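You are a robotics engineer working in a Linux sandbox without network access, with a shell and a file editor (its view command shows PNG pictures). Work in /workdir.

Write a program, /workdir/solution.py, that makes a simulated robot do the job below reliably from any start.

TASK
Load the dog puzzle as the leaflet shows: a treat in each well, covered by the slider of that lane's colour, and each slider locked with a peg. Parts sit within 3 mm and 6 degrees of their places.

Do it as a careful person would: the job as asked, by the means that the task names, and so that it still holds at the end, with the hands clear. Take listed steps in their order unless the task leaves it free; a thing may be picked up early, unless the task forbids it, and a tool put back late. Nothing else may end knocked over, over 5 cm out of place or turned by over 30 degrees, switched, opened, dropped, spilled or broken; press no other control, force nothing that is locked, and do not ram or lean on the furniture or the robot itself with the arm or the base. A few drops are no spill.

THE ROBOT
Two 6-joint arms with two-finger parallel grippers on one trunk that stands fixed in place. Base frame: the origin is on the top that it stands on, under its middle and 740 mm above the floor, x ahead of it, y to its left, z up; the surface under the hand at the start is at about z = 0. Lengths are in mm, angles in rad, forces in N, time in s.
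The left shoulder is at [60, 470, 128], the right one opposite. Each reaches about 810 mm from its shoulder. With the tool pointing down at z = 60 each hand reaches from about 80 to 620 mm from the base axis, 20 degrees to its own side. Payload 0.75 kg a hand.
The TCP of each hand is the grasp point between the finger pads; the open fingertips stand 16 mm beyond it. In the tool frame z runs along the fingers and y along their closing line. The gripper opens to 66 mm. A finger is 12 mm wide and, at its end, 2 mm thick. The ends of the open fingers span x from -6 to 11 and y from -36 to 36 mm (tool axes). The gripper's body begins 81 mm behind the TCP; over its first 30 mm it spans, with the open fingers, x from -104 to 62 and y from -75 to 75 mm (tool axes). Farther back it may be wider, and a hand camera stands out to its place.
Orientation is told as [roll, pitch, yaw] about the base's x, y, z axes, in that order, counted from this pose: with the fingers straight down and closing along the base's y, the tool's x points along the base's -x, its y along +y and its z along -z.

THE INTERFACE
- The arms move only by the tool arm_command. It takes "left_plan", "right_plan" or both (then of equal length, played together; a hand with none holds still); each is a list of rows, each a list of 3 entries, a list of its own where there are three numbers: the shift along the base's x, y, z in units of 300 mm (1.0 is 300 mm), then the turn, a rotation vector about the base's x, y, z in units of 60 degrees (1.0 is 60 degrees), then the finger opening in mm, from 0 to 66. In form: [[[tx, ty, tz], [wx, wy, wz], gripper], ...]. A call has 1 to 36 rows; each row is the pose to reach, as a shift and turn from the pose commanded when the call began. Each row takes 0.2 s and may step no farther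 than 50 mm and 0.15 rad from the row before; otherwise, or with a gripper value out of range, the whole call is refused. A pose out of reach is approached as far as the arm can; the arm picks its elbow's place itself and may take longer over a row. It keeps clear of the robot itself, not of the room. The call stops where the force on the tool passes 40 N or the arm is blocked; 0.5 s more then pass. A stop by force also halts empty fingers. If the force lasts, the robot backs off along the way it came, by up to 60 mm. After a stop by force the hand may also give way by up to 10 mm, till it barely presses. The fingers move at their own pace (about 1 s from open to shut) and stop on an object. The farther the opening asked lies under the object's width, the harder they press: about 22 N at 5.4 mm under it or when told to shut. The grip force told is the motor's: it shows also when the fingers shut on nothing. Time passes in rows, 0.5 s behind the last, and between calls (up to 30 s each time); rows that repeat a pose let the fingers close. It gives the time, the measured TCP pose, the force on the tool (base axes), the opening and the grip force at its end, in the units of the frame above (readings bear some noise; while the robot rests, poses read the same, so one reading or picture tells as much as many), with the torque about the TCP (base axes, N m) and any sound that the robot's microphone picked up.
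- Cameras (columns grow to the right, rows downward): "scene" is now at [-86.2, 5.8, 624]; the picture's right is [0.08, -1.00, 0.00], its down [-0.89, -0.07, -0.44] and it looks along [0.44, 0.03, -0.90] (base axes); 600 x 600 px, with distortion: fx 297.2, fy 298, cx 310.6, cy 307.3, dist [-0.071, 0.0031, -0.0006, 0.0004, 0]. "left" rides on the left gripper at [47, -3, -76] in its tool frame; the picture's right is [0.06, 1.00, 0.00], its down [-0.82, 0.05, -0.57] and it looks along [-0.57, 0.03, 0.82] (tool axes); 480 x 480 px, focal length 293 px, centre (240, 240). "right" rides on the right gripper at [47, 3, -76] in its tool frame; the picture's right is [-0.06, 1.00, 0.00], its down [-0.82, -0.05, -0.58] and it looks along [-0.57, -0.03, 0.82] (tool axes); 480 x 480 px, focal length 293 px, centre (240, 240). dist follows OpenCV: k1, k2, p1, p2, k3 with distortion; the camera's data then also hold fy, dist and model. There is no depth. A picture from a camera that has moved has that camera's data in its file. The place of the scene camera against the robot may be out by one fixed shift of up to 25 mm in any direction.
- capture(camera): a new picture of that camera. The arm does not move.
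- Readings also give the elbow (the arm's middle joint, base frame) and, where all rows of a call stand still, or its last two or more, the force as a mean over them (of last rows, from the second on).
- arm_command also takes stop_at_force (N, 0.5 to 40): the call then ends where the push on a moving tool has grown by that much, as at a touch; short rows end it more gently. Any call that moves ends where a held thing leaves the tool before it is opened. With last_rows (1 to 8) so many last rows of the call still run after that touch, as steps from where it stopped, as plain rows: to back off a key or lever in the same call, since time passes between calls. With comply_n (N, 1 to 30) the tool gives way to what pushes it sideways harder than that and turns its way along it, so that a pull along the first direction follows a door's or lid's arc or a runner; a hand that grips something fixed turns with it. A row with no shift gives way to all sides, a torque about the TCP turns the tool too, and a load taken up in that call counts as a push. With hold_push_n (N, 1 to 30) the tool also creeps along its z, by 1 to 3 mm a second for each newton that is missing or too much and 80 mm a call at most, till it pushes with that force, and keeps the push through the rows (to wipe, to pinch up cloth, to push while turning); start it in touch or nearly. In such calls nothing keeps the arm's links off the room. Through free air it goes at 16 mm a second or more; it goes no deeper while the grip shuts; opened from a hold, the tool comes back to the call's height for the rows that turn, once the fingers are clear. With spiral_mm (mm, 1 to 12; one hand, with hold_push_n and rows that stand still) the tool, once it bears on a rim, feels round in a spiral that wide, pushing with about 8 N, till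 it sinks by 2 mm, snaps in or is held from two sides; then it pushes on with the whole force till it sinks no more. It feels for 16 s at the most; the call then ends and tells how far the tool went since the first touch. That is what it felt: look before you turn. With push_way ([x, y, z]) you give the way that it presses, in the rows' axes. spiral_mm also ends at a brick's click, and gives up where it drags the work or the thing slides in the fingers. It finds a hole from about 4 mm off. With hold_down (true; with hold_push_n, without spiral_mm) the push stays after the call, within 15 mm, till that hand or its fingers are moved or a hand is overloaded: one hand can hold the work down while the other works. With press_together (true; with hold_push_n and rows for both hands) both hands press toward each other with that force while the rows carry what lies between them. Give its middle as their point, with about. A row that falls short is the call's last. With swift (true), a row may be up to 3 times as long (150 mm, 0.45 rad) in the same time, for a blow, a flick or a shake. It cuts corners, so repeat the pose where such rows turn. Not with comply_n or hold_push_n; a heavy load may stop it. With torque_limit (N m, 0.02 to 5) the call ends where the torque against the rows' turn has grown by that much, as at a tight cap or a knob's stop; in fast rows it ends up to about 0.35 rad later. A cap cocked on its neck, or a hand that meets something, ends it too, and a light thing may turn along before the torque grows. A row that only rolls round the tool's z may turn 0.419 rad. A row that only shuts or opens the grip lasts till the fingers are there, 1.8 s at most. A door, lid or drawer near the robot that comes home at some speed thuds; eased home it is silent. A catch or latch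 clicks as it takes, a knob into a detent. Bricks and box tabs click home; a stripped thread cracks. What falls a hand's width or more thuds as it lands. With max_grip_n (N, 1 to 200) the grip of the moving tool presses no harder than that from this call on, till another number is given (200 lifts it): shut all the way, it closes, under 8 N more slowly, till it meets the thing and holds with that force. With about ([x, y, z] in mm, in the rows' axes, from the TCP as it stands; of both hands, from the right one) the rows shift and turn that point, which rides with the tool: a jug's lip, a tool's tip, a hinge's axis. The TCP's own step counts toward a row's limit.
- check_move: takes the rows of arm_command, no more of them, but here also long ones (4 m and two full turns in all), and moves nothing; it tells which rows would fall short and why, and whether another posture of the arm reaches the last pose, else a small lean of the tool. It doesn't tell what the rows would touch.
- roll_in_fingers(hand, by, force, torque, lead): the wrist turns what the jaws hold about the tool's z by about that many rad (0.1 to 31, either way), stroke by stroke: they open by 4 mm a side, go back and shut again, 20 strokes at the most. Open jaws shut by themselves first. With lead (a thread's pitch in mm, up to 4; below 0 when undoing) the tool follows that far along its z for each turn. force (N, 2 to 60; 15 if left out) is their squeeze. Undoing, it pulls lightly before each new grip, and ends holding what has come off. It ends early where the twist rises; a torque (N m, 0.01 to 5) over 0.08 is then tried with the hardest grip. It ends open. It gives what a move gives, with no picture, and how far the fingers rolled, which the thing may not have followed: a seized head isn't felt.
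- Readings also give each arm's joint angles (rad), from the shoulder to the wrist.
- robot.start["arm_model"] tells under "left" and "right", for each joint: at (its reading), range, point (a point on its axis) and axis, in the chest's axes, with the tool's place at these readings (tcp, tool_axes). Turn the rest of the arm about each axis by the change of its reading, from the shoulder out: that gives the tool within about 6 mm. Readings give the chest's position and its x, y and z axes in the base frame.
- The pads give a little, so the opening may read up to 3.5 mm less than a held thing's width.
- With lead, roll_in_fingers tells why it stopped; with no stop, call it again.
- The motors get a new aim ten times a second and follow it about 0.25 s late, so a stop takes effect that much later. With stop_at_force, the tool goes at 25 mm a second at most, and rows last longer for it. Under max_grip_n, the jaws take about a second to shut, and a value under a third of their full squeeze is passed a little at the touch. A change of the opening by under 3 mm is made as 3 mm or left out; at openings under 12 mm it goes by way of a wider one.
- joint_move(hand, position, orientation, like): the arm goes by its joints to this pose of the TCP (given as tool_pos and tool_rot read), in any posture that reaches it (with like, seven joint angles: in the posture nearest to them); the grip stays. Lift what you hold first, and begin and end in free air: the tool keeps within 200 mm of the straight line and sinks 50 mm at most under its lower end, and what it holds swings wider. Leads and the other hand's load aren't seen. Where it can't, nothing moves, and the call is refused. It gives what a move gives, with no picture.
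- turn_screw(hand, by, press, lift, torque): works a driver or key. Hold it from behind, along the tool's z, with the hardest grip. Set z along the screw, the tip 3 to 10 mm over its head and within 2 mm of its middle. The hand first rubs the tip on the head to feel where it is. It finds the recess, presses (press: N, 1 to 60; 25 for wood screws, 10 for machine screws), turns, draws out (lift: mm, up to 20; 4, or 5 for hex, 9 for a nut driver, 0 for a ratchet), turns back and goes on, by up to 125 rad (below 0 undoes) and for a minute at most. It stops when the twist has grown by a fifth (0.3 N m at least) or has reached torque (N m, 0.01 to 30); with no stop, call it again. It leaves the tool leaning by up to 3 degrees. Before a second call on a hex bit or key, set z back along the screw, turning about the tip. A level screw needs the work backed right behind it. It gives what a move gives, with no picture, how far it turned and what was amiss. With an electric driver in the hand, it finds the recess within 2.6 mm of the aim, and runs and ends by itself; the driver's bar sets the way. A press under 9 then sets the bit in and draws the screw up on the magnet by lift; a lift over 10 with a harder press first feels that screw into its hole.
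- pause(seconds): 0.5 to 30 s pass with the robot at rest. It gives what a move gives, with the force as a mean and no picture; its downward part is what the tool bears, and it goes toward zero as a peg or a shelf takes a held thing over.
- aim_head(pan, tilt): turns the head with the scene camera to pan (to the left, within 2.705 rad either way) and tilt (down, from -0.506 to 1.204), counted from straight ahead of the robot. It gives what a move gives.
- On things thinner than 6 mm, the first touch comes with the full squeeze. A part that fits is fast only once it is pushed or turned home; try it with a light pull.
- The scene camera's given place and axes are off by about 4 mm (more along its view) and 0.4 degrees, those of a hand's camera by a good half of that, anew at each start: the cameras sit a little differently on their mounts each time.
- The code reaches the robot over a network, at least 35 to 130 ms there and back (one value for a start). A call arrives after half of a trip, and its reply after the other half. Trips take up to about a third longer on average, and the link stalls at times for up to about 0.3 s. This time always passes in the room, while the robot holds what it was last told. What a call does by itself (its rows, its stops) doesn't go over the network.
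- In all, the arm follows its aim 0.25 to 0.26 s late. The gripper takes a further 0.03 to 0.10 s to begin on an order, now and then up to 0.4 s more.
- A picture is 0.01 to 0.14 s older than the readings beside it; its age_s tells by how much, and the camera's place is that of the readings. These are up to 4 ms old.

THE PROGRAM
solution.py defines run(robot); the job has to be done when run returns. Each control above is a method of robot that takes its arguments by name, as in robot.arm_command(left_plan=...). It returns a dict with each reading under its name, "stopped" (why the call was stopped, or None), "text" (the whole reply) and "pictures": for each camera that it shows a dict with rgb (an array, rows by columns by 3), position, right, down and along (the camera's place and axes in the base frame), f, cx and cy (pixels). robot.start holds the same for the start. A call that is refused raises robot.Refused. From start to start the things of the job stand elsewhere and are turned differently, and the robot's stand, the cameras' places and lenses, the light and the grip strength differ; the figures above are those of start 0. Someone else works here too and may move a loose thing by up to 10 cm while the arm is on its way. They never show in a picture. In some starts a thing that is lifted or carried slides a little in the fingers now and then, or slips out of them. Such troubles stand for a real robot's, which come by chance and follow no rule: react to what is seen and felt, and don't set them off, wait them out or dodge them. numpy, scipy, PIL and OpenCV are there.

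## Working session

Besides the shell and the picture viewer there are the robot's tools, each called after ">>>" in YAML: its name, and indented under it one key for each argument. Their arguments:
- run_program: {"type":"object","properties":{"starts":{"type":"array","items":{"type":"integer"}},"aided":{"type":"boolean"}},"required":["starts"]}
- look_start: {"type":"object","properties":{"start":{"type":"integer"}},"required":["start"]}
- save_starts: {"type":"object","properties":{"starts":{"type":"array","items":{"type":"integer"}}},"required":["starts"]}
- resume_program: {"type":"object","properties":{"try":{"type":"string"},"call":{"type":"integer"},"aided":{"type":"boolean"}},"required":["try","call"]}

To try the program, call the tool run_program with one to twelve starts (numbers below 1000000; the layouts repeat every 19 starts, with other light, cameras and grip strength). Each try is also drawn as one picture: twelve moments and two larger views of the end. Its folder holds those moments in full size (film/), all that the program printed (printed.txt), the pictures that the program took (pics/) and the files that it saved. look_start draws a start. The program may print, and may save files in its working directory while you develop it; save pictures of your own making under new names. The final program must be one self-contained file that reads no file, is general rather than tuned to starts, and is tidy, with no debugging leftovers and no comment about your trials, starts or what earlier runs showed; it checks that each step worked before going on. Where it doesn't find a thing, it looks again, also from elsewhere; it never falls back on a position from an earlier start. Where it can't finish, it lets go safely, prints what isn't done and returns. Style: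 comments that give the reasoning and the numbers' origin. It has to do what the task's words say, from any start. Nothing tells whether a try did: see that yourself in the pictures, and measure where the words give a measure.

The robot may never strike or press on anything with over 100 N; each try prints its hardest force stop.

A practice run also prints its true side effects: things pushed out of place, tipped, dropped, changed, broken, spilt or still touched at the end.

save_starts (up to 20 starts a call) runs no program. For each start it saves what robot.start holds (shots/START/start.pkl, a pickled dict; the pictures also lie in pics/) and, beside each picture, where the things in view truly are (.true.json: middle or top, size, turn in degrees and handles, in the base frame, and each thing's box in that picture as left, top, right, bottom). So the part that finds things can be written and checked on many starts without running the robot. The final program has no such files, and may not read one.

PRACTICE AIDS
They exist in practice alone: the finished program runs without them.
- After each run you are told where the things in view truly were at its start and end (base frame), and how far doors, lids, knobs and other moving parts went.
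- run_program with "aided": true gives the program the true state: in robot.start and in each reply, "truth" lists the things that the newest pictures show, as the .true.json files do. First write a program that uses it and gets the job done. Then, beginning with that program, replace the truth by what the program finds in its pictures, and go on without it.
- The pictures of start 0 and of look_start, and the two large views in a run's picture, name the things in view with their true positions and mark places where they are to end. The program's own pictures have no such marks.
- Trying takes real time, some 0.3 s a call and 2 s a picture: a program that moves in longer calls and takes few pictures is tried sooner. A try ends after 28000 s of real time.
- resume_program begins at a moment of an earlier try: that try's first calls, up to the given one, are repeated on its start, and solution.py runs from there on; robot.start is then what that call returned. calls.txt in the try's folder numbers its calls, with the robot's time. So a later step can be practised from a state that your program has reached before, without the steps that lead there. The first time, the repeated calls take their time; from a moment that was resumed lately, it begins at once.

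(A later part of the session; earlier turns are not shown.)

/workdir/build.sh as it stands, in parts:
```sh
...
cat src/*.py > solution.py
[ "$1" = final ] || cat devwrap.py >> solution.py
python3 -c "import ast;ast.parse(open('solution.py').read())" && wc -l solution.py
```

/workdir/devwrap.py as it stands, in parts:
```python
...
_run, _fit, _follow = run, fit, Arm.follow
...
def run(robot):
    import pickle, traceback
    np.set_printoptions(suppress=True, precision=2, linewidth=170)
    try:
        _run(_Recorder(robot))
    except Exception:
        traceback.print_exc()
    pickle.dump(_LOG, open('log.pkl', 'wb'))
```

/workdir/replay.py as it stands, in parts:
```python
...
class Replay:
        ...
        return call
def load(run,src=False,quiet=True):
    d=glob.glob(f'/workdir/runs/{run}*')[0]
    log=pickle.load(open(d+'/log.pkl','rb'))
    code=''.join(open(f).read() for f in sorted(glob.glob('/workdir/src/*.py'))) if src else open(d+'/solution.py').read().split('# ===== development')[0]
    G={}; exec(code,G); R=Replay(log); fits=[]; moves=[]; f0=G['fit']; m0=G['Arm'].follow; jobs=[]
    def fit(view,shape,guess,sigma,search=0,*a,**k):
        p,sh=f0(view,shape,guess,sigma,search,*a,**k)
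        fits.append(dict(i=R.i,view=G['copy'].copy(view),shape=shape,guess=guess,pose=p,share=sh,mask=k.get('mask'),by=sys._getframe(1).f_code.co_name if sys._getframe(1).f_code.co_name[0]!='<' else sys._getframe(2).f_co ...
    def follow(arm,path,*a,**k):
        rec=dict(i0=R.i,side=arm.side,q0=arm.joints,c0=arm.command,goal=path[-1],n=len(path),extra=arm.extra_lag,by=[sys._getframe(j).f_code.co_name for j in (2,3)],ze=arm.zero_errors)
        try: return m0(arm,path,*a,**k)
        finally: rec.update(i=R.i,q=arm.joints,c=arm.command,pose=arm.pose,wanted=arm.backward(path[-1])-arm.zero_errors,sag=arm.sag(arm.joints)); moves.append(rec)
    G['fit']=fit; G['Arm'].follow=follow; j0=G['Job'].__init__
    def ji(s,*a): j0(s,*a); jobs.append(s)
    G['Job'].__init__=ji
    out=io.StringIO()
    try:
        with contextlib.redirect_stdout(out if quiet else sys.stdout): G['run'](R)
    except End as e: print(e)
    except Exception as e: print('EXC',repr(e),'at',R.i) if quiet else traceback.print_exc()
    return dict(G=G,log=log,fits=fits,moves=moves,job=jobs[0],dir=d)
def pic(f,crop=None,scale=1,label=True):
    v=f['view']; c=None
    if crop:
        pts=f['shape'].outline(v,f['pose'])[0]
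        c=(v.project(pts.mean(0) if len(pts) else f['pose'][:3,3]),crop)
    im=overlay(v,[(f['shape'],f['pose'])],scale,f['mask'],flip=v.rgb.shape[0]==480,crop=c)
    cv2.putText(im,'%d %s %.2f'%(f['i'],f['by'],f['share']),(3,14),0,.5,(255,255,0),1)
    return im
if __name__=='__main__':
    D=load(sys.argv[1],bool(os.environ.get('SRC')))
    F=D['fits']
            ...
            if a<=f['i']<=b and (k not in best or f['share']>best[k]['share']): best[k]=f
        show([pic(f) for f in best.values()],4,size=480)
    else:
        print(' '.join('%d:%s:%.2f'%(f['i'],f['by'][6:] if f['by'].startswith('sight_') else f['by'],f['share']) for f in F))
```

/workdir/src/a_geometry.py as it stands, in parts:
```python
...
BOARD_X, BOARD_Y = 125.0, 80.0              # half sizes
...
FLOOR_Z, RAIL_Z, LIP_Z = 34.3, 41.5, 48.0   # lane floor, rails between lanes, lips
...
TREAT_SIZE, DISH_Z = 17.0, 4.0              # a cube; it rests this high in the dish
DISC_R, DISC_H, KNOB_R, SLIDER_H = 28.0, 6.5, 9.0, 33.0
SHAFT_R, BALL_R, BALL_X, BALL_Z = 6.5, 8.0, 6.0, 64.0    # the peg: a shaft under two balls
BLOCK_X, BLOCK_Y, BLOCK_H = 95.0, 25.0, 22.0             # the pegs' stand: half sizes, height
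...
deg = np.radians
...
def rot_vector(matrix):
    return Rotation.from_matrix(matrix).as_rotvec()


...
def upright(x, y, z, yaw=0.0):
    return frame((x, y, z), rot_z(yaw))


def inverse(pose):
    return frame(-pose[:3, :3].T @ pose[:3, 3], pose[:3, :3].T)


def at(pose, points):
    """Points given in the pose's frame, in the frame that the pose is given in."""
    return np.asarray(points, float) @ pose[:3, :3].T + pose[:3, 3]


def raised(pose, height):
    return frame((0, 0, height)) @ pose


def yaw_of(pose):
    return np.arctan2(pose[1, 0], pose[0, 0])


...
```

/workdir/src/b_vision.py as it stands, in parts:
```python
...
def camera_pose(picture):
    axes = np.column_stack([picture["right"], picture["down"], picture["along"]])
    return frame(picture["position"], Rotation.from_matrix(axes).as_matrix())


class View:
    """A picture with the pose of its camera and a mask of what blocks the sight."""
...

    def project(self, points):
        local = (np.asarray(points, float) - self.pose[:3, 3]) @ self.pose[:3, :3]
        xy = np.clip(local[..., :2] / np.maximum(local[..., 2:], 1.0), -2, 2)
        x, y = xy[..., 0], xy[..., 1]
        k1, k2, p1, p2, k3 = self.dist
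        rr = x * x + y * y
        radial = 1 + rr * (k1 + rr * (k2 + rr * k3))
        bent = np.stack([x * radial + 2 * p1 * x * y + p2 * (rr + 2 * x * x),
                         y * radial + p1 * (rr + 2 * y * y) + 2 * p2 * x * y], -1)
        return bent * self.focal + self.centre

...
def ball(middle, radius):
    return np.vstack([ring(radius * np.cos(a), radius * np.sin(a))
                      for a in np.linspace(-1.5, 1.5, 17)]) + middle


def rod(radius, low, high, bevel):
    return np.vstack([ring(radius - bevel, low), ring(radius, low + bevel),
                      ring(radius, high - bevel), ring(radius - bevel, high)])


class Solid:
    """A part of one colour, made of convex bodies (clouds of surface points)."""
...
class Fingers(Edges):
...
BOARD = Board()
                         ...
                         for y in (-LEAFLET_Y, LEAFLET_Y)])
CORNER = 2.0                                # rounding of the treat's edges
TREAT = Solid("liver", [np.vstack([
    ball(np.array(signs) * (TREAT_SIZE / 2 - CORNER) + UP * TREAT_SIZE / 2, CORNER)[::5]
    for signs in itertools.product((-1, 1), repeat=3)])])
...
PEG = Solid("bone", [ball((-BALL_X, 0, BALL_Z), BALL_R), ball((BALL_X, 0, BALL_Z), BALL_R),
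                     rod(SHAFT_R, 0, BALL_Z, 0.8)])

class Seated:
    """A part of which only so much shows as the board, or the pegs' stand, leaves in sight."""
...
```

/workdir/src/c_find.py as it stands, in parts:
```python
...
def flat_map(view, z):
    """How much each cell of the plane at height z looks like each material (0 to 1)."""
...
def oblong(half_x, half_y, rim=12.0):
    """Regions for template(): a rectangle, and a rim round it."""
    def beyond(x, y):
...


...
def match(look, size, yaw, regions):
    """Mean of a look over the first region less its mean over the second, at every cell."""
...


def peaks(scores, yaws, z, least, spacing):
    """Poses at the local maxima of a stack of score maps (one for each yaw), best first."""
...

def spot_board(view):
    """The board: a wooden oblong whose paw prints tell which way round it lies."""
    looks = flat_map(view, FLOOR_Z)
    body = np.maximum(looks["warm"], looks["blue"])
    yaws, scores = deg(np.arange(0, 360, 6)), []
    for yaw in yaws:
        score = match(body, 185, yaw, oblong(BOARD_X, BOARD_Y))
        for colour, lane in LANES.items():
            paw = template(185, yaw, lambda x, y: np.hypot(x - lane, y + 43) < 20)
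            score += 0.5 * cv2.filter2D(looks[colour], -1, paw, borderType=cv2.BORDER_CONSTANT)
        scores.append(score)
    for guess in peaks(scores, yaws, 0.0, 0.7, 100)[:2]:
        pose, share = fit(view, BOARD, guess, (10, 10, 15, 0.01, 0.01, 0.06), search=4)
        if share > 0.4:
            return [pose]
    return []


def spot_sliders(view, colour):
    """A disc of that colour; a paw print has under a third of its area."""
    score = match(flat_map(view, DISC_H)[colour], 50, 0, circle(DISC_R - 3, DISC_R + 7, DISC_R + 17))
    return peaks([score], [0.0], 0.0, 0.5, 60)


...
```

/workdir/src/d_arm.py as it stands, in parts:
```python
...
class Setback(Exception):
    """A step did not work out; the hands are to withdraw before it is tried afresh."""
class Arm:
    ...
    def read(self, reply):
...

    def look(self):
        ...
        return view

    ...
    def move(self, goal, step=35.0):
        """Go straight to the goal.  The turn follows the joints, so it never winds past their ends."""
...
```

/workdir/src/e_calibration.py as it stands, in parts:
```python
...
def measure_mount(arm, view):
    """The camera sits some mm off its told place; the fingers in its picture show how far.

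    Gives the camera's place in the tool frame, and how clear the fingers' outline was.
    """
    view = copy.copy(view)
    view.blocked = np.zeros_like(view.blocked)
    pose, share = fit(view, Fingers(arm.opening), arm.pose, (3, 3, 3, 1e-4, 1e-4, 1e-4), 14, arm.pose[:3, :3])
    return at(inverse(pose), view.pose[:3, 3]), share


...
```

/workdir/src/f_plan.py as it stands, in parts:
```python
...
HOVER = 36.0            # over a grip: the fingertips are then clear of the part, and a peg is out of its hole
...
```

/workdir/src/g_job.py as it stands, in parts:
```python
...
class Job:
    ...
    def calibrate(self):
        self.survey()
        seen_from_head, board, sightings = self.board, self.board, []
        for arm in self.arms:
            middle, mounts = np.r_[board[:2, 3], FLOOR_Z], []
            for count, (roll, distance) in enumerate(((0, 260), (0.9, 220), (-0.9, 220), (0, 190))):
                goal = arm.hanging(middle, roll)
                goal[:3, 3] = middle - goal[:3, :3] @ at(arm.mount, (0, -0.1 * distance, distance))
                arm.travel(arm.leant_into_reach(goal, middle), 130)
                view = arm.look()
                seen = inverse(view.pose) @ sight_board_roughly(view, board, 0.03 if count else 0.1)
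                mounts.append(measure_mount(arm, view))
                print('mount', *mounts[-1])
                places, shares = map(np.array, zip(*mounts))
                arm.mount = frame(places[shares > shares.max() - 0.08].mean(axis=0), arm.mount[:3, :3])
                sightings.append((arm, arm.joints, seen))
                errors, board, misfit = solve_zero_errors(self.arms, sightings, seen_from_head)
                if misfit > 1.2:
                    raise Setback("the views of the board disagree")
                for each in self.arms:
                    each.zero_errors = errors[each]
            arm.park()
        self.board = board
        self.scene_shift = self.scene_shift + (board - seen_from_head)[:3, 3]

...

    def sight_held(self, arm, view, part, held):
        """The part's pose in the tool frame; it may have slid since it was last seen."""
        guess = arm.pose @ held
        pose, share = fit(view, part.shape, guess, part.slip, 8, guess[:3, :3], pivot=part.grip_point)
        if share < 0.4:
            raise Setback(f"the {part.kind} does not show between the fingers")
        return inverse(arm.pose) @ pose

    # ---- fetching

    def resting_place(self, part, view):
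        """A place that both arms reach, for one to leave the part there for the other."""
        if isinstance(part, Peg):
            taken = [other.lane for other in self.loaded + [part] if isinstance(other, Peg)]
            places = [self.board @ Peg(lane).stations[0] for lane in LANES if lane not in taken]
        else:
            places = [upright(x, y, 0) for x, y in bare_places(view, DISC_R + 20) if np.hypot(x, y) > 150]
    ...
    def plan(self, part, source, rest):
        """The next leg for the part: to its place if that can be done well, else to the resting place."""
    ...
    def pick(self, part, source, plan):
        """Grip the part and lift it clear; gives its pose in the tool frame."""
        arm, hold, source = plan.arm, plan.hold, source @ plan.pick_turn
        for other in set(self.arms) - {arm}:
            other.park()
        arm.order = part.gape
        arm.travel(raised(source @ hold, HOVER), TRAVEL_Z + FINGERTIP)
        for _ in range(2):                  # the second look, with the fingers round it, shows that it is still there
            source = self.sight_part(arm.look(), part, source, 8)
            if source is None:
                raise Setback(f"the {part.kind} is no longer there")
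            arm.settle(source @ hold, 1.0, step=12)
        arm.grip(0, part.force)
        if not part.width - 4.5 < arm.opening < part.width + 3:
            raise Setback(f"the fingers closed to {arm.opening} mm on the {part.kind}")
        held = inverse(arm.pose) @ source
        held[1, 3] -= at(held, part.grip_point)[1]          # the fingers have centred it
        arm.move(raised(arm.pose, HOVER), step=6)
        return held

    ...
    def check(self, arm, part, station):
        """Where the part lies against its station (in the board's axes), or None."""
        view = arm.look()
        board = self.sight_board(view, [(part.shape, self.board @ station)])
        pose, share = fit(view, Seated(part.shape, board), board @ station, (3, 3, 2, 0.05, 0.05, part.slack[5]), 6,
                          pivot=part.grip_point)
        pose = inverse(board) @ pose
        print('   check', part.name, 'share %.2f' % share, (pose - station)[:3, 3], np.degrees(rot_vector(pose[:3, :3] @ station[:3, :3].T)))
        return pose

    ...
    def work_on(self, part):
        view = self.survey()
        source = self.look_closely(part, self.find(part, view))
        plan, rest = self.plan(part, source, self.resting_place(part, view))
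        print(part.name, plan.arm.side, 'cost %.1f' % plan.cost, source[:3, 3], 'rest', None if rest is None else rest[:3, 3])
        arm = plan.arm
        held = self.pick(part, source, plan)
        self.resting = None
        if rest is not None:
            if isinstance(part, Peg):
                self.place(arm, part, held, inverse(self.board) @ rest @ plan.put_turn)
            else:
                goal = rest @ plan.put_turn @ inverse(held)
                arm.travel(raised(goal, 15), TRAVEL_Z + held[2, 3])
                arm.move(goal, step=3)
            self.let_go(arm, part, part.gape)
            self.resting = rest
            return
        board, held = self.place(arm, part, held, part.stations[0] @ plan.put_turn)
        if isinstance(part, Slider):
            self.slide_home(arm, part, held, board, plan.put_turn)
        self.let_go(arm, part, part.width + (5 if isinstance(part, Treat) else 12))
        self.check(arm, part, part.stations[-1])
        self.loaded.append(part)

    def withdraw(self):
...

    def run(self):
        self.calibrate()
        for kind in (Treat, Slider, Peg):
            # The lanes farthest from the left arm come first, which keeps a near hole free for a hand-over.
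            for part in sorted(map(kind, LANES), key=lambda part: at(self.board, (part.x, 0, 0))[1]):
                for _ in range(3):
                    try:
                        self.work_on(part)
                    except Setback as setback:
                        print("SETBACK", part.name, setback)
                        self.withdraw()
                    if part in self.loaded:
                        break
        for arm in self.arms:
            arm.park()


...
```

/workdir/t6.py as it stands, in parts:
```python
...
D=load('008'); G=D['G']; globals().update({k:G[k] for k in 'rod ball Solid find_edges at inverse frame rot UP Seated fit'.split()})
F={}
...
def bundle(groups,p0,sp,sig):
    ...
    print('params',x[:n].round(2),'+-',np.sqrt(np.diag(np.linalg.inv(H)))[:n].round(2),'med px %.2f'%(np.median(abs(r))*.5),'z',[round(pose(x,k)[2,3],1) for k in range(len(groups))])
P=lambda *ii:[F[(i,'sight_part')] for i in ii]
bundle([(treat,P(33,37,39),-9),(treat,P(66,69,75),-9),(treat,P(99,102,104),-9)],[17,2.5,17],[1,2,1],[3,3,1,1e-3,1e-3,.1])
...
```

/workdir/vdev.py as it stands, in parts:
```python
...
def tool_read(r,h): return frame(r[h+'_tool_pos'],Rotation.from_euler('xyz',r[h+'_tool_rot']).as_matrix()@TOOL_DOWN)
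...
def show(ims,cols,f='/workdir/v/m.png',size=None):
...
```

View /workdir/v/c.png

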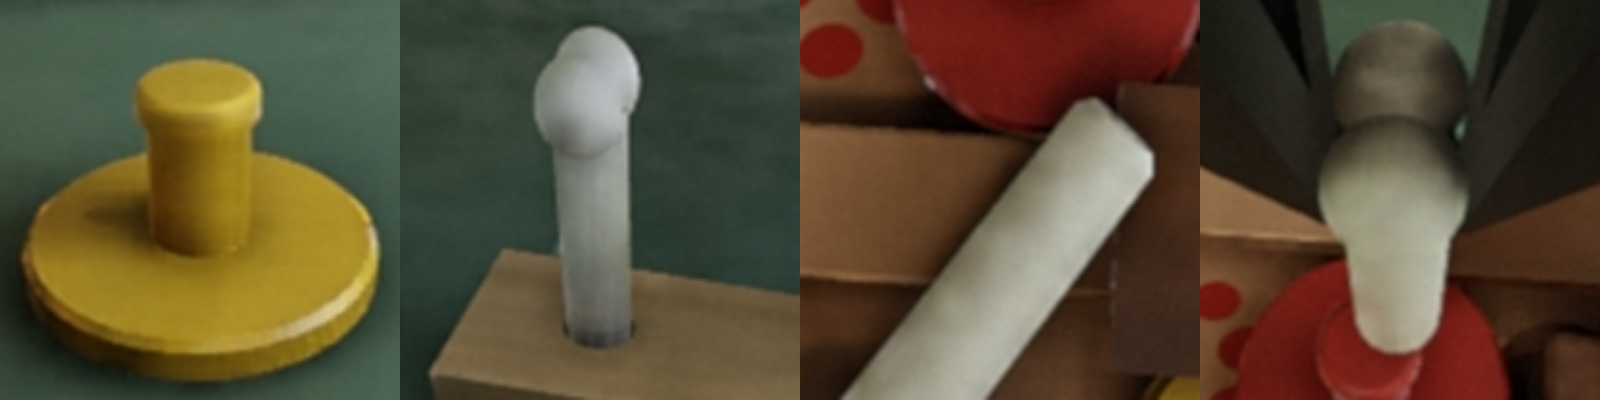

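```bash
cd /workdir && python3 - <<'EOF'
s=open('t6.py').read()
s=s[:s.index("P=lambda *ii")]+'''
V={f['i']:f['view'] for f in D['fits']}
def grp(mk,p0,pose,ii,zmin,sig):
    fs=[]
    for i in ii:
        P,sh=fit(V[i],Seated(mk(p0),D['job'].board,zmin+2),pose,sig,8)
        if sh>.6: fs.append(dict(view=V[i],pose=P))
    print(len(fs),end=' '); return (mk,fs,zmin)
def slider(col): return lambda p:Solid(col,[np.vstack([G['ring'](p[0],0),G['ring'](p[0],p[1]-p[2]),G['ring'](p[0]-p[2],p[1])]),rod(p[5],p[1],30,0),rod(p[3],28,p[4],1.0)])
p0=[28,6,1.2,9,33,8]; gs=[]
for col,ii in (('red',(144,147,153)),('yellow',(191,194,199)),('blue',(231,234,236))):
    P=F[(ii[0],'sight_part')]['pose']
    gs.append(grp(slider(col),p0,P,ii,-9,[3,3,.5,1e-3,1e-3,1e-3]))
    for i in (13,15):
        g=grp(slider(col),p0,P,[i],-9,[3,3,.5,1e-3,1e-3,1e-3])
        if g[1]: gs.append(g)
bundle(gs,p0,[1,1,.5,1,.3,1],[3,3,.5,1e-3,1e-3,1e-3])
def peg(p): return Solid('bone',[ball((-p[0],0,64),p[1]),ball((p[0],0,64),p[1]),rod(p[2],0,64,2.2)])
p0=[6,8,6.6]
gs=[grp(peg,p0,F[(i,'sight_part')]['pose'],(33,37,39,270,272,276),24,[2,2,.5,.01,.01,.05]) for i in (270,311,333)]
bundle(gs,p0,[1,1,1],[3,3,2,.02,.02,.1])
L=D['log']
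for i in (284,326,349):
    f=F[(i,'sight_held')]; T=[t for t in L[i][2]['truth'] if 'bone' in t['name'] and t['centre'][2]>80][0]
    P,sh=fit(f['view'],peg([6,8,6.8]),f['guess'],(2,1,1.5,.02,.05,.02),8,f['guess'][:3,:3],pivot=(0,0,64))
    print(T['centre'],T['yaw'],T['tilt'],T['foot_top_z'],'| guess',at(f['guess'],(0,0,36)),'fit',at(P,(0,0,36)),np.degrees(G['rot_vector'](P[:3,:3])),sh)
print(D['job'].board[:3,3])
'''
open('t8.py','w').write(s)
EOF
python3 t8.py
```

```text
3 0 1 3 0 1 3 1 0 params [27.91  6.12  3.06  7.01 32.95  7.62] +- [0.04 0.53 0.58 0.25 0.26 0.29] med px 0.25 z [np.float64(3.6), np.float64(1.0), np.float64(3.8), np.float64(0.9), np.float64(2.6), np.float64(0.2)]
4 2 5 params [6.01 7.9  6.99] +- [0.04 0.03 0.03] med px 0.29 z [np.float64(5.2), np.float64(5.0), np.float64(5.8)]Traceback (most recent call last):
  File "/workdir/t8.py", line 57, in <module>
    P,sh=fit(f['view'],peg([6,8,6.8]),f['guess'],(2,1,1.5,.02,.05,.02),8,f['guess'][:3,:3],pivot=(0,0,64))
         ~~~^^^^^^^^^^^^^^^^^^^^^^^^^^^^^^^^^^^^^^^^^^^^^^^^^^^^^^^^^^^^^^^^^^^^^^^^^^^^^^^^^^^^^^^^^^^^^^
  File "/workdir/replay.py", line 25, in fit
    fits.append(dict(i=R.i,view=G['copy'].copy(view),shape=shape,guess=guess,pose=p,share=sh,mask=k.get('mask'),by=sys._getframe(1).f_code.co_name if sys._getframe(1).f_code.co_name[0]!='<' else sys._getframe(2).f_code.co_name)); return p,sh
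                                                                                                                                                                                                   ~~~~~~~~~~~~~^^^
ValueError: call stack is not deep enough
```

```bash
cd /workdir && sed -i "s/by=sys._getframe(1).f_code.co_name if sys._getframe(1).f_code.co_name\[0\]!='<' else sys._getframe(2).f_code.co_name/by=caller()/" replay.py && python3 - <<'EOF'
p='replay.py'; s=open(p).read()
s=s.replace("def load(","def caller():\n    f=sys._getframe(2)\n    while f.f_code.co_name[0]=='<' and f.f_back: f=f.f_back\n    return f.f_code.co_name\ndef load(")
s=s.replace("show([pic(f) for f in best.values()],4,size=480)","only=sys.argv[3].split(',') if len(sys.argv)>3 else None\n        L=[f for f in best.values() if not only or any(o in f['by'] for o in only)][:12]\n        cr=int(os.environ.get('CROP',0))\n        show([pic(f,cr or None,2 if cr else 1) for f in L],min(4,len(L)),size=380)")
s=s.replace("print(' '.join('%d:%s:%.2f'%(f['i'],f['by'][6:] if f['by'].startswith('sight_') else f['by'],f['share']) for f in F))","best={}\n        for f in F: k=(f['i'],f['by']); best[k]=max(best.get(k,0),f['share'])\n        print(' '.join('%d:%s:%.0f'%(i,b.split('_')[-1][:5],100*v) for (i,b),v in best.items() if i>27))")
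s=s.replace("    D=load(sys.argv[1],bool","    if len(sys.argv)>2 and os.path.exists('/workdir/v/m.png'): os.remove('/workdir/v/m.png')\n    D=load(sys.argv[1],bool")
open(p,'w').write(s)

p='src/a_geometry.py'; s=open(p).read()
s=s.replace('28.0, 6.5, 9.0, 33.0','27.9, 6.0, 9.0, 33.0').replace('= 6.5, 8.0, 6.0, 64.0','= 6.95, 7.95, 6.0, 64.0'); open(p,'w').write(s)
p='src/b_vision.py'; s=open(p).read()
s=s.replace('CORNER = 2.0 ','CORNER = 3.3 ').replace('CORNER)[::5]','CORNER)[::3]').replace('rod(SHAFT_R, 0, BALL_Z, 0.8)','rod(SHAFT_R, 0, BALL_Z, 2.2)')
open(p,'w').write(s)
p='src/c_find.py'; s=open(p).read()
old=s[s.index('def spot_board'):s.index('def spot_sliders')]
new='''def spot_board(view):
    """The board: a wooden oblong, which way round its outline fits better."""
    looks = flat_map(view, FLOOR_Z)
    body = np.maximum(looks["warm"], looks["blue"])
    yaws = deg(np.arange(0, 180, 4))
    scores = [match(body, 185, yaw, oblong(BOARD_X, BOARD_Y)) for yaw in yaws]
    for guess in peaks(scores, yaws, 0.0, 0.4, 100)[:3]:
        pose, share = max((fit(view, BOARD, guess @ upright(0, 0, 0, half), (10, 10, 15, 0.01, 0.01, 0.06), 8)
                           for half in (0, np.pi)), key=lambda found: found[1])
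        if share > 0.5:
            return [pose]
    return []


'''
s=s.replace(old,new); open(p,'w').write(s)

p='src/g_job.py'; s=open(p).read()
s=s.replace("                print('mount', *mounts[-1])\n","")
old=s[s.index('    def sight_held'):s.index('    # ---- fetching')]
new='''    def sight_held(self, arm, view, part, held):
        """The part's pose in the tool frame; it may have slid since it was last seen."""
        if not part.width - 4.5 < arm.opening < part.width + 3:
            raise Setback(f"the {part.kind} is no longer between the fingers")
        guess = arm.pose @ held
        view = view.unblocked() if isinstance(part, Peg) else view      # the fingers hide nothing of a peg
        pose, share = fit(view, part.shape, guess, part.slip, 8, guess[:3, :3], pivot=part.grip_point)
        seen = inverse(arm.pose) @ pose
        print('   held', part.kind, '%.2f' % share, at(seen, part.grip_point), np.degrees(rot_vector(seen[:3, :3] @ held[:3, :3].T)))
        return seen if share > 0.5 else held

'''
s=s.replace(old,new)
s=s.replace('''        arm.move(raised(arm.pose, HOVER), step=6)
        return held''','''        arm.move(raised(arm.pose, HOVER), step=6)
        return self.sight_held(arm, arm.look(), part, held)''')
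s=s.replace("board @ station, (3, 3, 2, 0.05, 0.05, part.slack[5]), 6,","board @ station, part.slack, 6,")
s=s.replace('''                        print("SETBACK", part.name, setback)
                        self.withdraw()
''','''                        print("SETBACK", part.name, setback)
                        return
''')
open(p,'w').write(s)
p='src/b_vision.py'; s=open(p).read()
s=s.replace('''    def project(self, points):''','''    def unblocked(self):
        view = copy.copy(self)
        view.blocked = np.zeros_like(self.blocked)
        return view

    def project(self, points):''')
open(p,'w').write(s)
p='src/e_calibration.py'; s=open(p).read()
s=s.replace('''    view = copy.copy(view)
    view.blocked = np.zeros_like(view.blocked)
    pose, share = fit(view, Fingers(arm.opening), arm.pose, (3, 3, 3, 1e-4, 1e-4, 1e-4), 14, arm.pose[:3, :3])''','''    pose, share = fit(view.unblocked(), Fingers(arm.opening), arm.pose, (3, 3, 3, 1e-4, 1e-4, 1e-4), 14,
                      arm.pose[:3, :3])''')
open(p,'w').write(s)
p='devwrap.py'; s=open(p).read()
s=s.replace('''    import pickle, traceback
''','''    import pickle, traceback, builtins
    trace = open('trace.txt', 'w')
    def _print(*a):
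        builtins.print(len(_LOG) - 1, *a, file=trace)
        if not str(a[0]).startswith(' '): builtins.print(len(_LOG) - 1, *a)
    _run.__globals__['print'] = _print
''').replace("    pickle.dump(_LOG","    trace.close()\n    pickle.dump(_LOG")
open(p,'w').write(s)
p='src/g_job.py'; s=open(p).read()
s=s.replace("print(part.name, plan.arm.side,","print(' ' + part.name, plan.arm.side,"); open(p,'w').write(s)
EOF
python3 t2.py | cut -c1-60; python3 - <<'EOF'
import sys; sys.path.insert(0,'/workdir')
from vdev import *
L=pickle.load(open('/workdir/runs/008_start17/log.pkl','rb'))
for i in (229,267,309,331,360):
    p=L[i][2]['pictures']['scene']; b=spot_board(View(p,camera_pose(p))); print([(x[:3,3],np.degrees(yaw_of(x))) for x in b])
EOF
./build.sh
```

```text
0 board err [ -3. -10.  11.] -0.3 leaf [ 2. -3.] 0 red:4 yel
1 board err [-12.  16.  18.] 0.2 leaf [ 5. -2.] 1 red:5 yel:
2 board err [-2. 16. 16.] 0.4 leaf [ 6. -1.] -1 red:4 yel:1 
3 board err [ 9. -9. 10.] -0.3 leaf [ 5. -2.] -2 red:2 yel:2
4 board err [-6.  3. 15.] -0.4 leaf [8. 0.] 1 red:0 yel:2 bl
5 board err [ 5. 11.  6.] -0.5 leaf [5. 2.] 0 red:1 yel:4 bl
6 board err [-16.   7.  14.] 0.6 leaf [4. 5.] -1 red:3 yel:2
7 board err [ 8. 15. 23.] 0.5 leaf [5. 1.] -2 red:2 yel:1 bl
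8 board err [-11.   6.  13.] -0.1 leaf [7. 2.] -1 red:1 yel:
9 board err [19. -7. 19.] 0.2 leaf [ 7. -7.] 1 red:1 yel:3 b
10 board err [ 8. 12. 13.] -0.0 leaf [  2. -25.] 2 red:0 yel
11 board err [12. -2.  9.] -0.0 leaf [ 6. -0.] 0 red:5 yel:0
12 board err [ 6. -7.  1.] 0.3 leaf [ 2. -1.] -1 red:2 yel:1
13 board err [ -3. -12.  19.] -0.2 leaf [5. 1.] 0 red:2 yel:
14 board err [13. -9. 16.] -0.0 leaf [ 6. -1.] -1 red:4 yel:
15 board err [-11.  -9.  10.] -0.4 leaf [4. 1.] 0 red:4 yel:
16 board err [ -8. -15.   4.] -0.3 leaf [5. 3.] -1 red:4 yel
17 board err [ 6.  7. 10.] -0.3 leaf [ 5. -3.] 0 red:3 yel:1
18 board err [-6.  9. 18.] 0.3 leaf [5. 2.] 1 red:0 yel:3 bl
[(array([232.3 ,  27.18,  10.56]), np.float64(171.5971385899983))]
[(array([232.23,  27.2 ,  10.63]), np.float64(171.58682269028847))]
[(array([232.08,  27.3 ,  10.7 ]), np.float64(171.58276803527625))]
[(array([232.05,  27.24,  10.84]), np.float64(171.57191008470616))]
[(array([232.18,  27.34,  10.7 ]), np.float64(171.61696819306943))]
1228 solution.py
```

>>> run_program:
  starts: [17,1]
  aided: true

```text
start 17: the program ran to its end; ended at 430 s after 383 calls; force stops 0; side effects: none; picture: runs/009_start17/film.png
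truly, at the start (base frame, mm): dog puzzle board middle [223.0, 23.0, 24.0], turned 173.0 degrees; liver treat middle [223.0, 306.0, 13.0], turned -92.0 degrees; red slider middle [291.0, -323.0, 17.0], turned 157.0 degrees; bone peg middle [360.0, 353.0, 41.0], turned -3.0 degrees; liver treat middle [236.0, 247.0, 13.0], turned -72.0 degrees; yellow slider middle [225.0, -185.0, 17.0], turned -71.0 degrees; bone peg middle [357.0, 288.0, 41.0], turned -3.0 degrees; liver treat middle [250.0, 188.0, 13.0], turned -52.0 degrees; blue slider middle [126.0, -313.0, 17.0], turned -4.0 degrees; bone peg middle [353.0, 223.0, 41.0], turned -3.0 degrees; leaflet middle [549.0, 79.0, 133.0], turned -84.0 degrees; treat dish middle [236.0, 247.0, 5.0], turned -77.0 degrees; peg block middle [357.0, 288.0, 11.0], turned -93.0 degrees
truly, at the end (base frame, mm): dog puzzle board middle [222.0, 23.0, 24.0], turned 173.0 degrees; red slider middle [296.0, -24.0, 51.0], turned -161.0 degrees; bone peg middle [222.0, 23.0, 48.0], turned -1.0 degrees; yellow slider middle [218.0, -14.0, 51.0], turned -64.0 degrees; bone peg middle [300.0, 13.0, 48.0], turned -3.0 degrees; blue slider middle [141.0, -5.0, 51.0], turned -34.0 degrees; bone peg middle [145.0, 33.0, 48.0], turned -5.0 degrees; peg block middle [356.0, 288.0, 11.0], turned -93.0 degrees; treat dish middle [236.0, 247.0, 5.0], turned -77.0 degrees; potted coleus middle [600.0, -519.0, 136.0], turned -90.0 degrees

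start 1: the program ran to its end; ended at 436 s after 379 calls; force stops 0; side effects: none; picture: runs/009_start1/film.png
truly, at the start (base frame, mm): dog puzzle board middle [225.0, -24.0, 24.0], turned -2.0 degrees; liver treat middle [150.0, 236.0, 13.0], turned -76.0 degrees; red slider middle [348.0, -407.0, 17.0], turned -78.0 degrees; bone peg middle [353.0, 244.0, 41.0], turned -14.0 degrees; liver treat middle [178.0, 183.0, 13.0], turned -56.0 degrees; yellow slider middle [310.0, -179.0, 17.0], turned -23.0 degrees; bone peg middle [337.0, 180.0, 41.0], turned -14.0 degrees; liver treat middle [207.0, 131.0, 13.0], turned -36.0 degrees; blue slider middle [306.0, -300.0, 17.0], turned 60.0 degrees; bone peg middle [322.0, 117.0, 41.0], turned -14.0 degrees; peg block middle [337.0, 180.0, 11.0], turned -104.0 degrees; leaflet middle [594.0, -10.0, 133.0], turned -97.0 degrees; treat dish middle [178.0, 183.0, 5.0], turned -61.0 degrees; potted coleus middle [650.0, -569.0, 136.0], turned -90.0 degrees
truly, at the end (base frame, mm): dog puzzle board middle [224.0, -23.0, 24.0], turned -2.0 degrees; red slider middle [148.0, 18.0, 51.0], turned -100.0 degrees; bone peg middle [302.0, -26.0, 48.0], turned -9.0 degrees; yellow slider middle [224.0, 15.0, 51.0], turned 7.0 degrees; bone peg middle [224.0, -23.0, 48.0], turned 7.0 degrees; blue slider middle [302.0, 12.0, 51.0], turned 97.0 degrees; bone peg middle [147.0, -21.0, 48.0], turned 4.0 degrees; peg block middle [337.0, 181.0, 11.0], turned -104.0 degrees; treat dish middle [178.0, 183.0, 5.0], turned -61.0 degrees; potted coleus middle [650.0, -569.0, 136.0], turned -90.0 degrees
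```

```bash
cd /workdir; cut -c1-130 runs/009_start1/trace.txt | sed 's/  */ /g'; grep -A30 "peg in the" runs/009_start17/trace.txt | grep -v "^--" | tail -21 | sed 's/  */ /g'
cat > tr.py <<'EOF'
import pickle,sys,glob,numpy as np
from vdev import tool_read,yaw_of
L=pickle.load(open(glob.glob(f'runs/{sys.argv[1]}*')[0]+'/log.pkl','rb')); name=sys.argv[2]; a,b=map(int,sys.argv[3].split(':'))
last=None; w=None
for i,(n,k,r) in enumerate(L):
    if n=='arm_command': h='left' if 'left_plan' in k else 'right'; w=(r[h+'_grip_width'],round(np.degrees(yaw_of(tool_read(r,h)))%180,1),r[h+'_tool_pos'][2])
    if a<=i<=b and n=='capture' and k['camera']!='scene':
        T=[t for t in r['truth'] if name in t['name']]
        P=r['pictures'][k['camera']]['position']
        if T: t=min(T,key=lambda t:np.linalg.norm(np.subtract(t['centre'],P))); print(i,w,t['centre'],t['yaw'],t['tilt'])
EOF
python3 tr.py 009_start1/ bone 270:400 2>/dev/null || python3 tr.py '009_start[1]' bone 270:400
```

```text
33 treat in the blue lane left cost 0.1 [151.26 237.71 4.01] rest None
49 held treat 0.97 [ 2.25 0.09 10.51] [ 0.37 0.08 -0.03]
53 held treat 0.50 [ 2.23 0.07 10.46] [ 0.39 0.13 -0.11]
57 held treat 0.56 [2.52 0.02 9.92] [ 1.14 0.66 -0.2 ]
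63 lower treat short 1.9 tip [ 0.04 -0.9 17.39]
64 seated [0.82 0.39 4.8 ]
67 check treat in the blue lane share 0.36 [ 0.91 3.7 -0.06] [0. 0.01 2.12]
74 treat in the yellow lane left cost 0.0 [180.46 185.28 4.05] rest None
88 held treat 0.95 [ 3.32 0.06 14.76] [-0.08 1.4 0.64]
92 held treat 0.64 [ 2.53 0.02 16.03] [0.03 0.33 0.08]
97 held treat 0.62 [ 3.1 -0.07 14.91] [ 0.39 1.37 -0.09]
103 lower treat short 0.5 tip [-0.04 1.59 16.71]
104 seated [ 0.49 -0.26 0.91]
107 check treat in the yellow lane share 0.22 [ 1.94 2.51 -0.05] [ -0.01 -0.03 -10.49]
115 treat in the red lane left cost 0.1 [209.21 132.77 4. ] rest None
129 held treat 0.97 [ 4.15 -0.01 13.16] [-0.37 2.2 -0.3 ]
133 held treat 0.67 [ 3.41 0.03 14.46] [0.32 0.67 0.13]
135 held treat 0.57 [ 3.79 -0.12 13.64] [0.43 1.2 0.05]
138 lower treat short 0.4 tip [-0.56 -0.35 16.82]
139 seated [-0.95 -0.24 0.82]
142 check treat in the red lane share 0.24 [ 5.08 2.83 -0.07] [0.01 0.02 4.07]
149 slider in the blue lane right cost 0.1 [ 310.01 -299.33 0.7 ] rest None
166 held slider 0.87 [2.22 0.08 1.39] [ 0.43 -1.01 0. ]
170 held slider 0.77 [2.28 0.01 1.41] [-0.23 0.2 -0. ]
176 held slider 0.79 [2.26 0.05 1.31] [0.12 0.07 0. ]
178 lower slider short 0.6 tip [0.31 0.51 3.09]
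179 seated [0.73 0.6 1.69]
182 check slider in the blue lane share 0.85 [-1.68 -1.11 0.58] [-0. 0. 0.]
186 check slider in the blue lane share 0.83 [-0.95 -0.31 -0.55] [ 0.01 -0. -0. ]
192 slider in the yellow lane right cost 0.1 [ 313.91 -176.85 0.74] rest None
206 held slider 0.91 [ 2.58 -0.04 0.54] [-0.05 -0.96 0. ]
210 held slider 0.71 [2.61 0.19 0.44] [ 0.57 -0.08 0.01]
215 held slider 0.80 [2.69 0.06 0.35] [-0.24 0. -0. ]
221 lower slider short 1.5 tip [-0. 0.18 4.18]
222 seated [ 0.17 -0.45 1.66]
225 check slider in the yellow lane share 0.78 [-0.09 -0.46 -1.13] [ 0.03 -0.12 -0. ]
229 check slider in the yellow lane share 0.94 [-0.69 -0.28 -0.7 ] [0. 0.01 0. ]
235 slider in the red lane right cost 0.5 [ 352.26 -406.61 0.8 ] rest None
246 held slider 1.00 [ 1.86 -0.15 0.71] [-0.11 -0.94 -0. ]
251 held slider 0.76 [ 1.72 -0.06 0.85] [-0. 0.19 -0. ]
256 held slider 0.82 [ 1.21 -0.21 1.49] [-0.67 1.42 -0.01]
262 lower slider short 0.8 tip [0.76 0.23 2.68]
263 seated [ 1.14 0.73 -0.03]
266 check slider in the red lane share 0.78 [ 0.92 0.13 -0.67] [ 0.07 -0.1 -0. ]
270 check slider in the red lane share 0.79 [ 1.54 0.34 -0.19] [-0.03 0.01 0. ]
276 peg in the blue lane left cost 0.3 [353.66 245.87 5.39] rest None
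288 held peg 0.63 [0.99 0.52 2.29] [ 0.4 -0.5 -3.22]
292 held peg 0.56 [1.27 0.69 1.58] [ 0.26 -0.3 -2.64]
298 held peg 0.57 [1.05 0.69 2.32] [ 0. 0.2 -1.06]
304 lower peg short -0.5 tip [ 0.43 0.08 18.13]
305 seated [ 0.09 -0.49 3.61]
308 check peg in the blue lane share 0.90 [ 1.35 -0.23 0.52] [ 0.08 -0.27 -6.93]
314 peg in the yellow lane left cost 0.4 [338.58 183.13 5.2 ] rest None
326 held peg 0.57 [ 1.2 -0.49 3.4 ] [-0.37 0.45 2.32]
330 held peg 0.55 [ 1.22 -0.96 7.59] [-0.66 -1.13 3.8 ]
332 held peg 0.60 [ 0.34 -1.08 9.4 ] [0.05 0.18 2.85]
338 lower peg short 0.6 tip [ 0.03 0.25 19.63]
339 seated [ 1.49 -0.2 1.74]
342 check peg in the yellow lane share 0.75 [1.51 0.21 0.59] [ 0.05 -0.25 8.48]
348 peg in the red lane left cost 0.6 [323.46 119.82 5.31] rest None
360 held peg 0.63 [ 2.71 -0.3 4.01] [-0.06 -1.03 2.89]
364 held peg 0.58 [ 2.28 -0.85 7.33] [-0.71 -0.51 3.82]
366 held peg 0.50 [ 1.59 -1.15 10.59] [-0.28 -0.04 2.74]
372 lower peg short 0.4 tip [ 0.88 -0.49 20.14]
373 seated [ 0.58 -0.72 0.95]
376 check peg in the red lane share 0.80 [2.38 0.09 0.6 ] [ 0.12 -0.36 5.91]
280 peg in the red lane left cost 0.3 [354.64 290.19 5.02] rest None
294 held peg 0.69 [ 2.74 -0.06 4.66] [-1.06 -0.22 0.2 ]
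298 held peg 0.70 [ 2.85 -0.33 4.7 ] [-0.24 -0.16 2.25]
303 held peg 0.68 [ 2.72 -0.53 5.4 ] [-0.26 0.15 2.21]
309 lower peg short 0.6 tip [-0.4 -0.51 20.07]
310 seated [ 0.6 -1.03 3.13]
313 check peg in the red lane share 0.71 [-2.49 0.09 0.67] [-0.08 0.3 3.72]
318 peg in the yellow lane left cost 0.3 [355.98 355.25 5.01] rest None
329 held peg 0.68 [ 2.51 -0.16 4.47] [ 0.41 -0.62 0.52]
334 held peg 0.62 [ 2.48 -0.37 4.68] [-0.27 -0.16 2.2 ]
337 held peg 0.63 [ 2.45 -0.74 5.05] [-0.45 -0.02 3.17]
343 lower peg short 0.7 tip [-0.25 -0.14 20. ]
344 seated [ 0.16 -1.15 3.3 ]
347 check peg in the yellow lane share 0.74 [-2.52 -0.7 0.56] [-0.13 0.39 4.5 ]
353 peg in the blue lane left cost 0.5 [351.67 225.94 5.04] rest None
362 held peg 0.67 [ 2.49 -0.07 6.49] [-0.49 -0.42 1.01]
366 held peg 0.65 [ 2.75 -0.23 6.02] [-0.13 -0.15 0.93]
371 held peg 0.73 [ 2.82 -0.27 5.39] [-0.08 0.07 0.14]
377 lower peg short 1.5 tip [-0.09 -0.35 20.4 ]
378 seated [-0.32 -1.07 3.49]
381 check peg in the blue lane share 0.82 [-2.31 0.4 0.55] [-0.06 0.24 1.93]
270 (30.9, np.float64(178.8), 104.1) [322.0, 117.0, 41.0] -14.0 0
276 (33.8, np.float64(165.8), 114.9) [353.0, 244.0, 41.0] -14.0 0
278 (33.8, np.float64(165.9), 106.7) [353.0, 244.0, 41.0] -14.0 0
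282 (33.8, np.float64(165.9), 72.7) [353.0, 244.0, 41.0] -14.0 0
288 (13.0, np.float64(166.1), 106.4) [353.0, 244.0, 77.0] -14.0 1
292 (13.0, np.float64(174.4), 140.1) [303.0, -29.0, 111.0] -6.0 1
298 (13.0, np.float64(171.9), 102.6) [303.0, -25.0, 74.0] -8.0 1
308 (27.8, np.float64(171.2), 123.3) [302.0, -26.0, 48.0] -9.0 0
314 (33.8, np.float64(165.8), 116.6) [337.0, 181.0, 41.0] -14.0 0
316 (33.8, np.float64(165.9), 107.9) [337.0, 181.0, 41.0] -14.0 0
321 (33.8, np.float64(165.9), 71.4) [337.0, 181.0, 41.0] -14.0 0
326 (13.1, np.float64(166.1), 107.1) [337.0, 181.0, 77.0] -14.0 0
330 (13.1, np.float64(179.9), 140.8) [225.0, -24.0, 110.0] 0.0 1
332 (13.1, np.float64(3.8), 107.0) [223.0, -22.0, 78.0] 4.0 1
342 (28.2, np.float64(6.5), 125.0) [224.0, -23.0, 48.0] 7.0 0
348 (34.1, np.float64(165.9), 115.7) [322.0, 118.0, 41.0] -14.0 0
350 (34.1, np.float64(166.1), 108.4) [322.0, 118.0, 41.0] -14.0 0
352 (34.1, np.float64(165.7), 72.2) [322.0, 118.0, 41.0] -14.0 0
360 (13.8, np.float64(166.2), 107.9) [321.0, 118.0, 77.0] -14.0 0
364 (13.8, np.float64(0.6), 142.5) [147.0, -21.0, 112.0] 1.0 1
366 (13.8, np.float64(4.4), 106.9) [146.0, -20.0, 76.0] 5.0 1
376 (27.5, np.float64(4.8), 122.8) [147.0, -21.0, 48.0] 4.0 0
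```

```bash
cd /workdir && cat > t9.py <<'EOF'
from replay import *
D=load('009_start[1]/'.rstrip('/')); F={(f['i'],f['by']):f for f in D['fits']}
ims=[]
f0=F[(326,'sight_held')]; rel=np.linalg.inv(f0['view'].pose)@f0['guess']
for i in (326,330,332):
    f=dict(F[(i,'sight_held')]); f['pose']=f['view'].pose@rel; ims.append(pic(f,80,3))
ims.append(pic(F[(332,'sight_held')],80,3))
for i in (67,107,142): ims.append(pic(F[(i,'check')],80,3))
v=F[(142,'check')]; ims.append(pic(dict(v,pose=v['pose']+np.pad([[1e3]],((0,3),(3,0)))),None,1))
show(ims,4,size=400)
for i in (67,107,142): print([(t['centre'],t['yaw'],t['tilt']) for t in D['log'][i][2]['truth'] if 'liver' in t['name'] and t['centre'][1]<80 or 'dog' in t['name']])
EOF
python3 t9.py
```

```text
[([225.0, -24.0, 24.0], -2.0, 0), ([305.0, 10.0, 21.0], -92.0, 0)]
[([225.0, -24.0, 24.0], -2.0, 0), ([305.0, 10.0, 21.0], -92.0, 0), ([226.0, 13.0, 21.0], -92.0, 0)]
[([224.0, -23.0, 24.0], -2.0, 0), ([305.0, 10.0, 21.0], -92.0, 0), ([226.0, 13.0, 21.0], -93.0, 0), ([148.0, 18.0, 21.0], -94.0, 0)]
```

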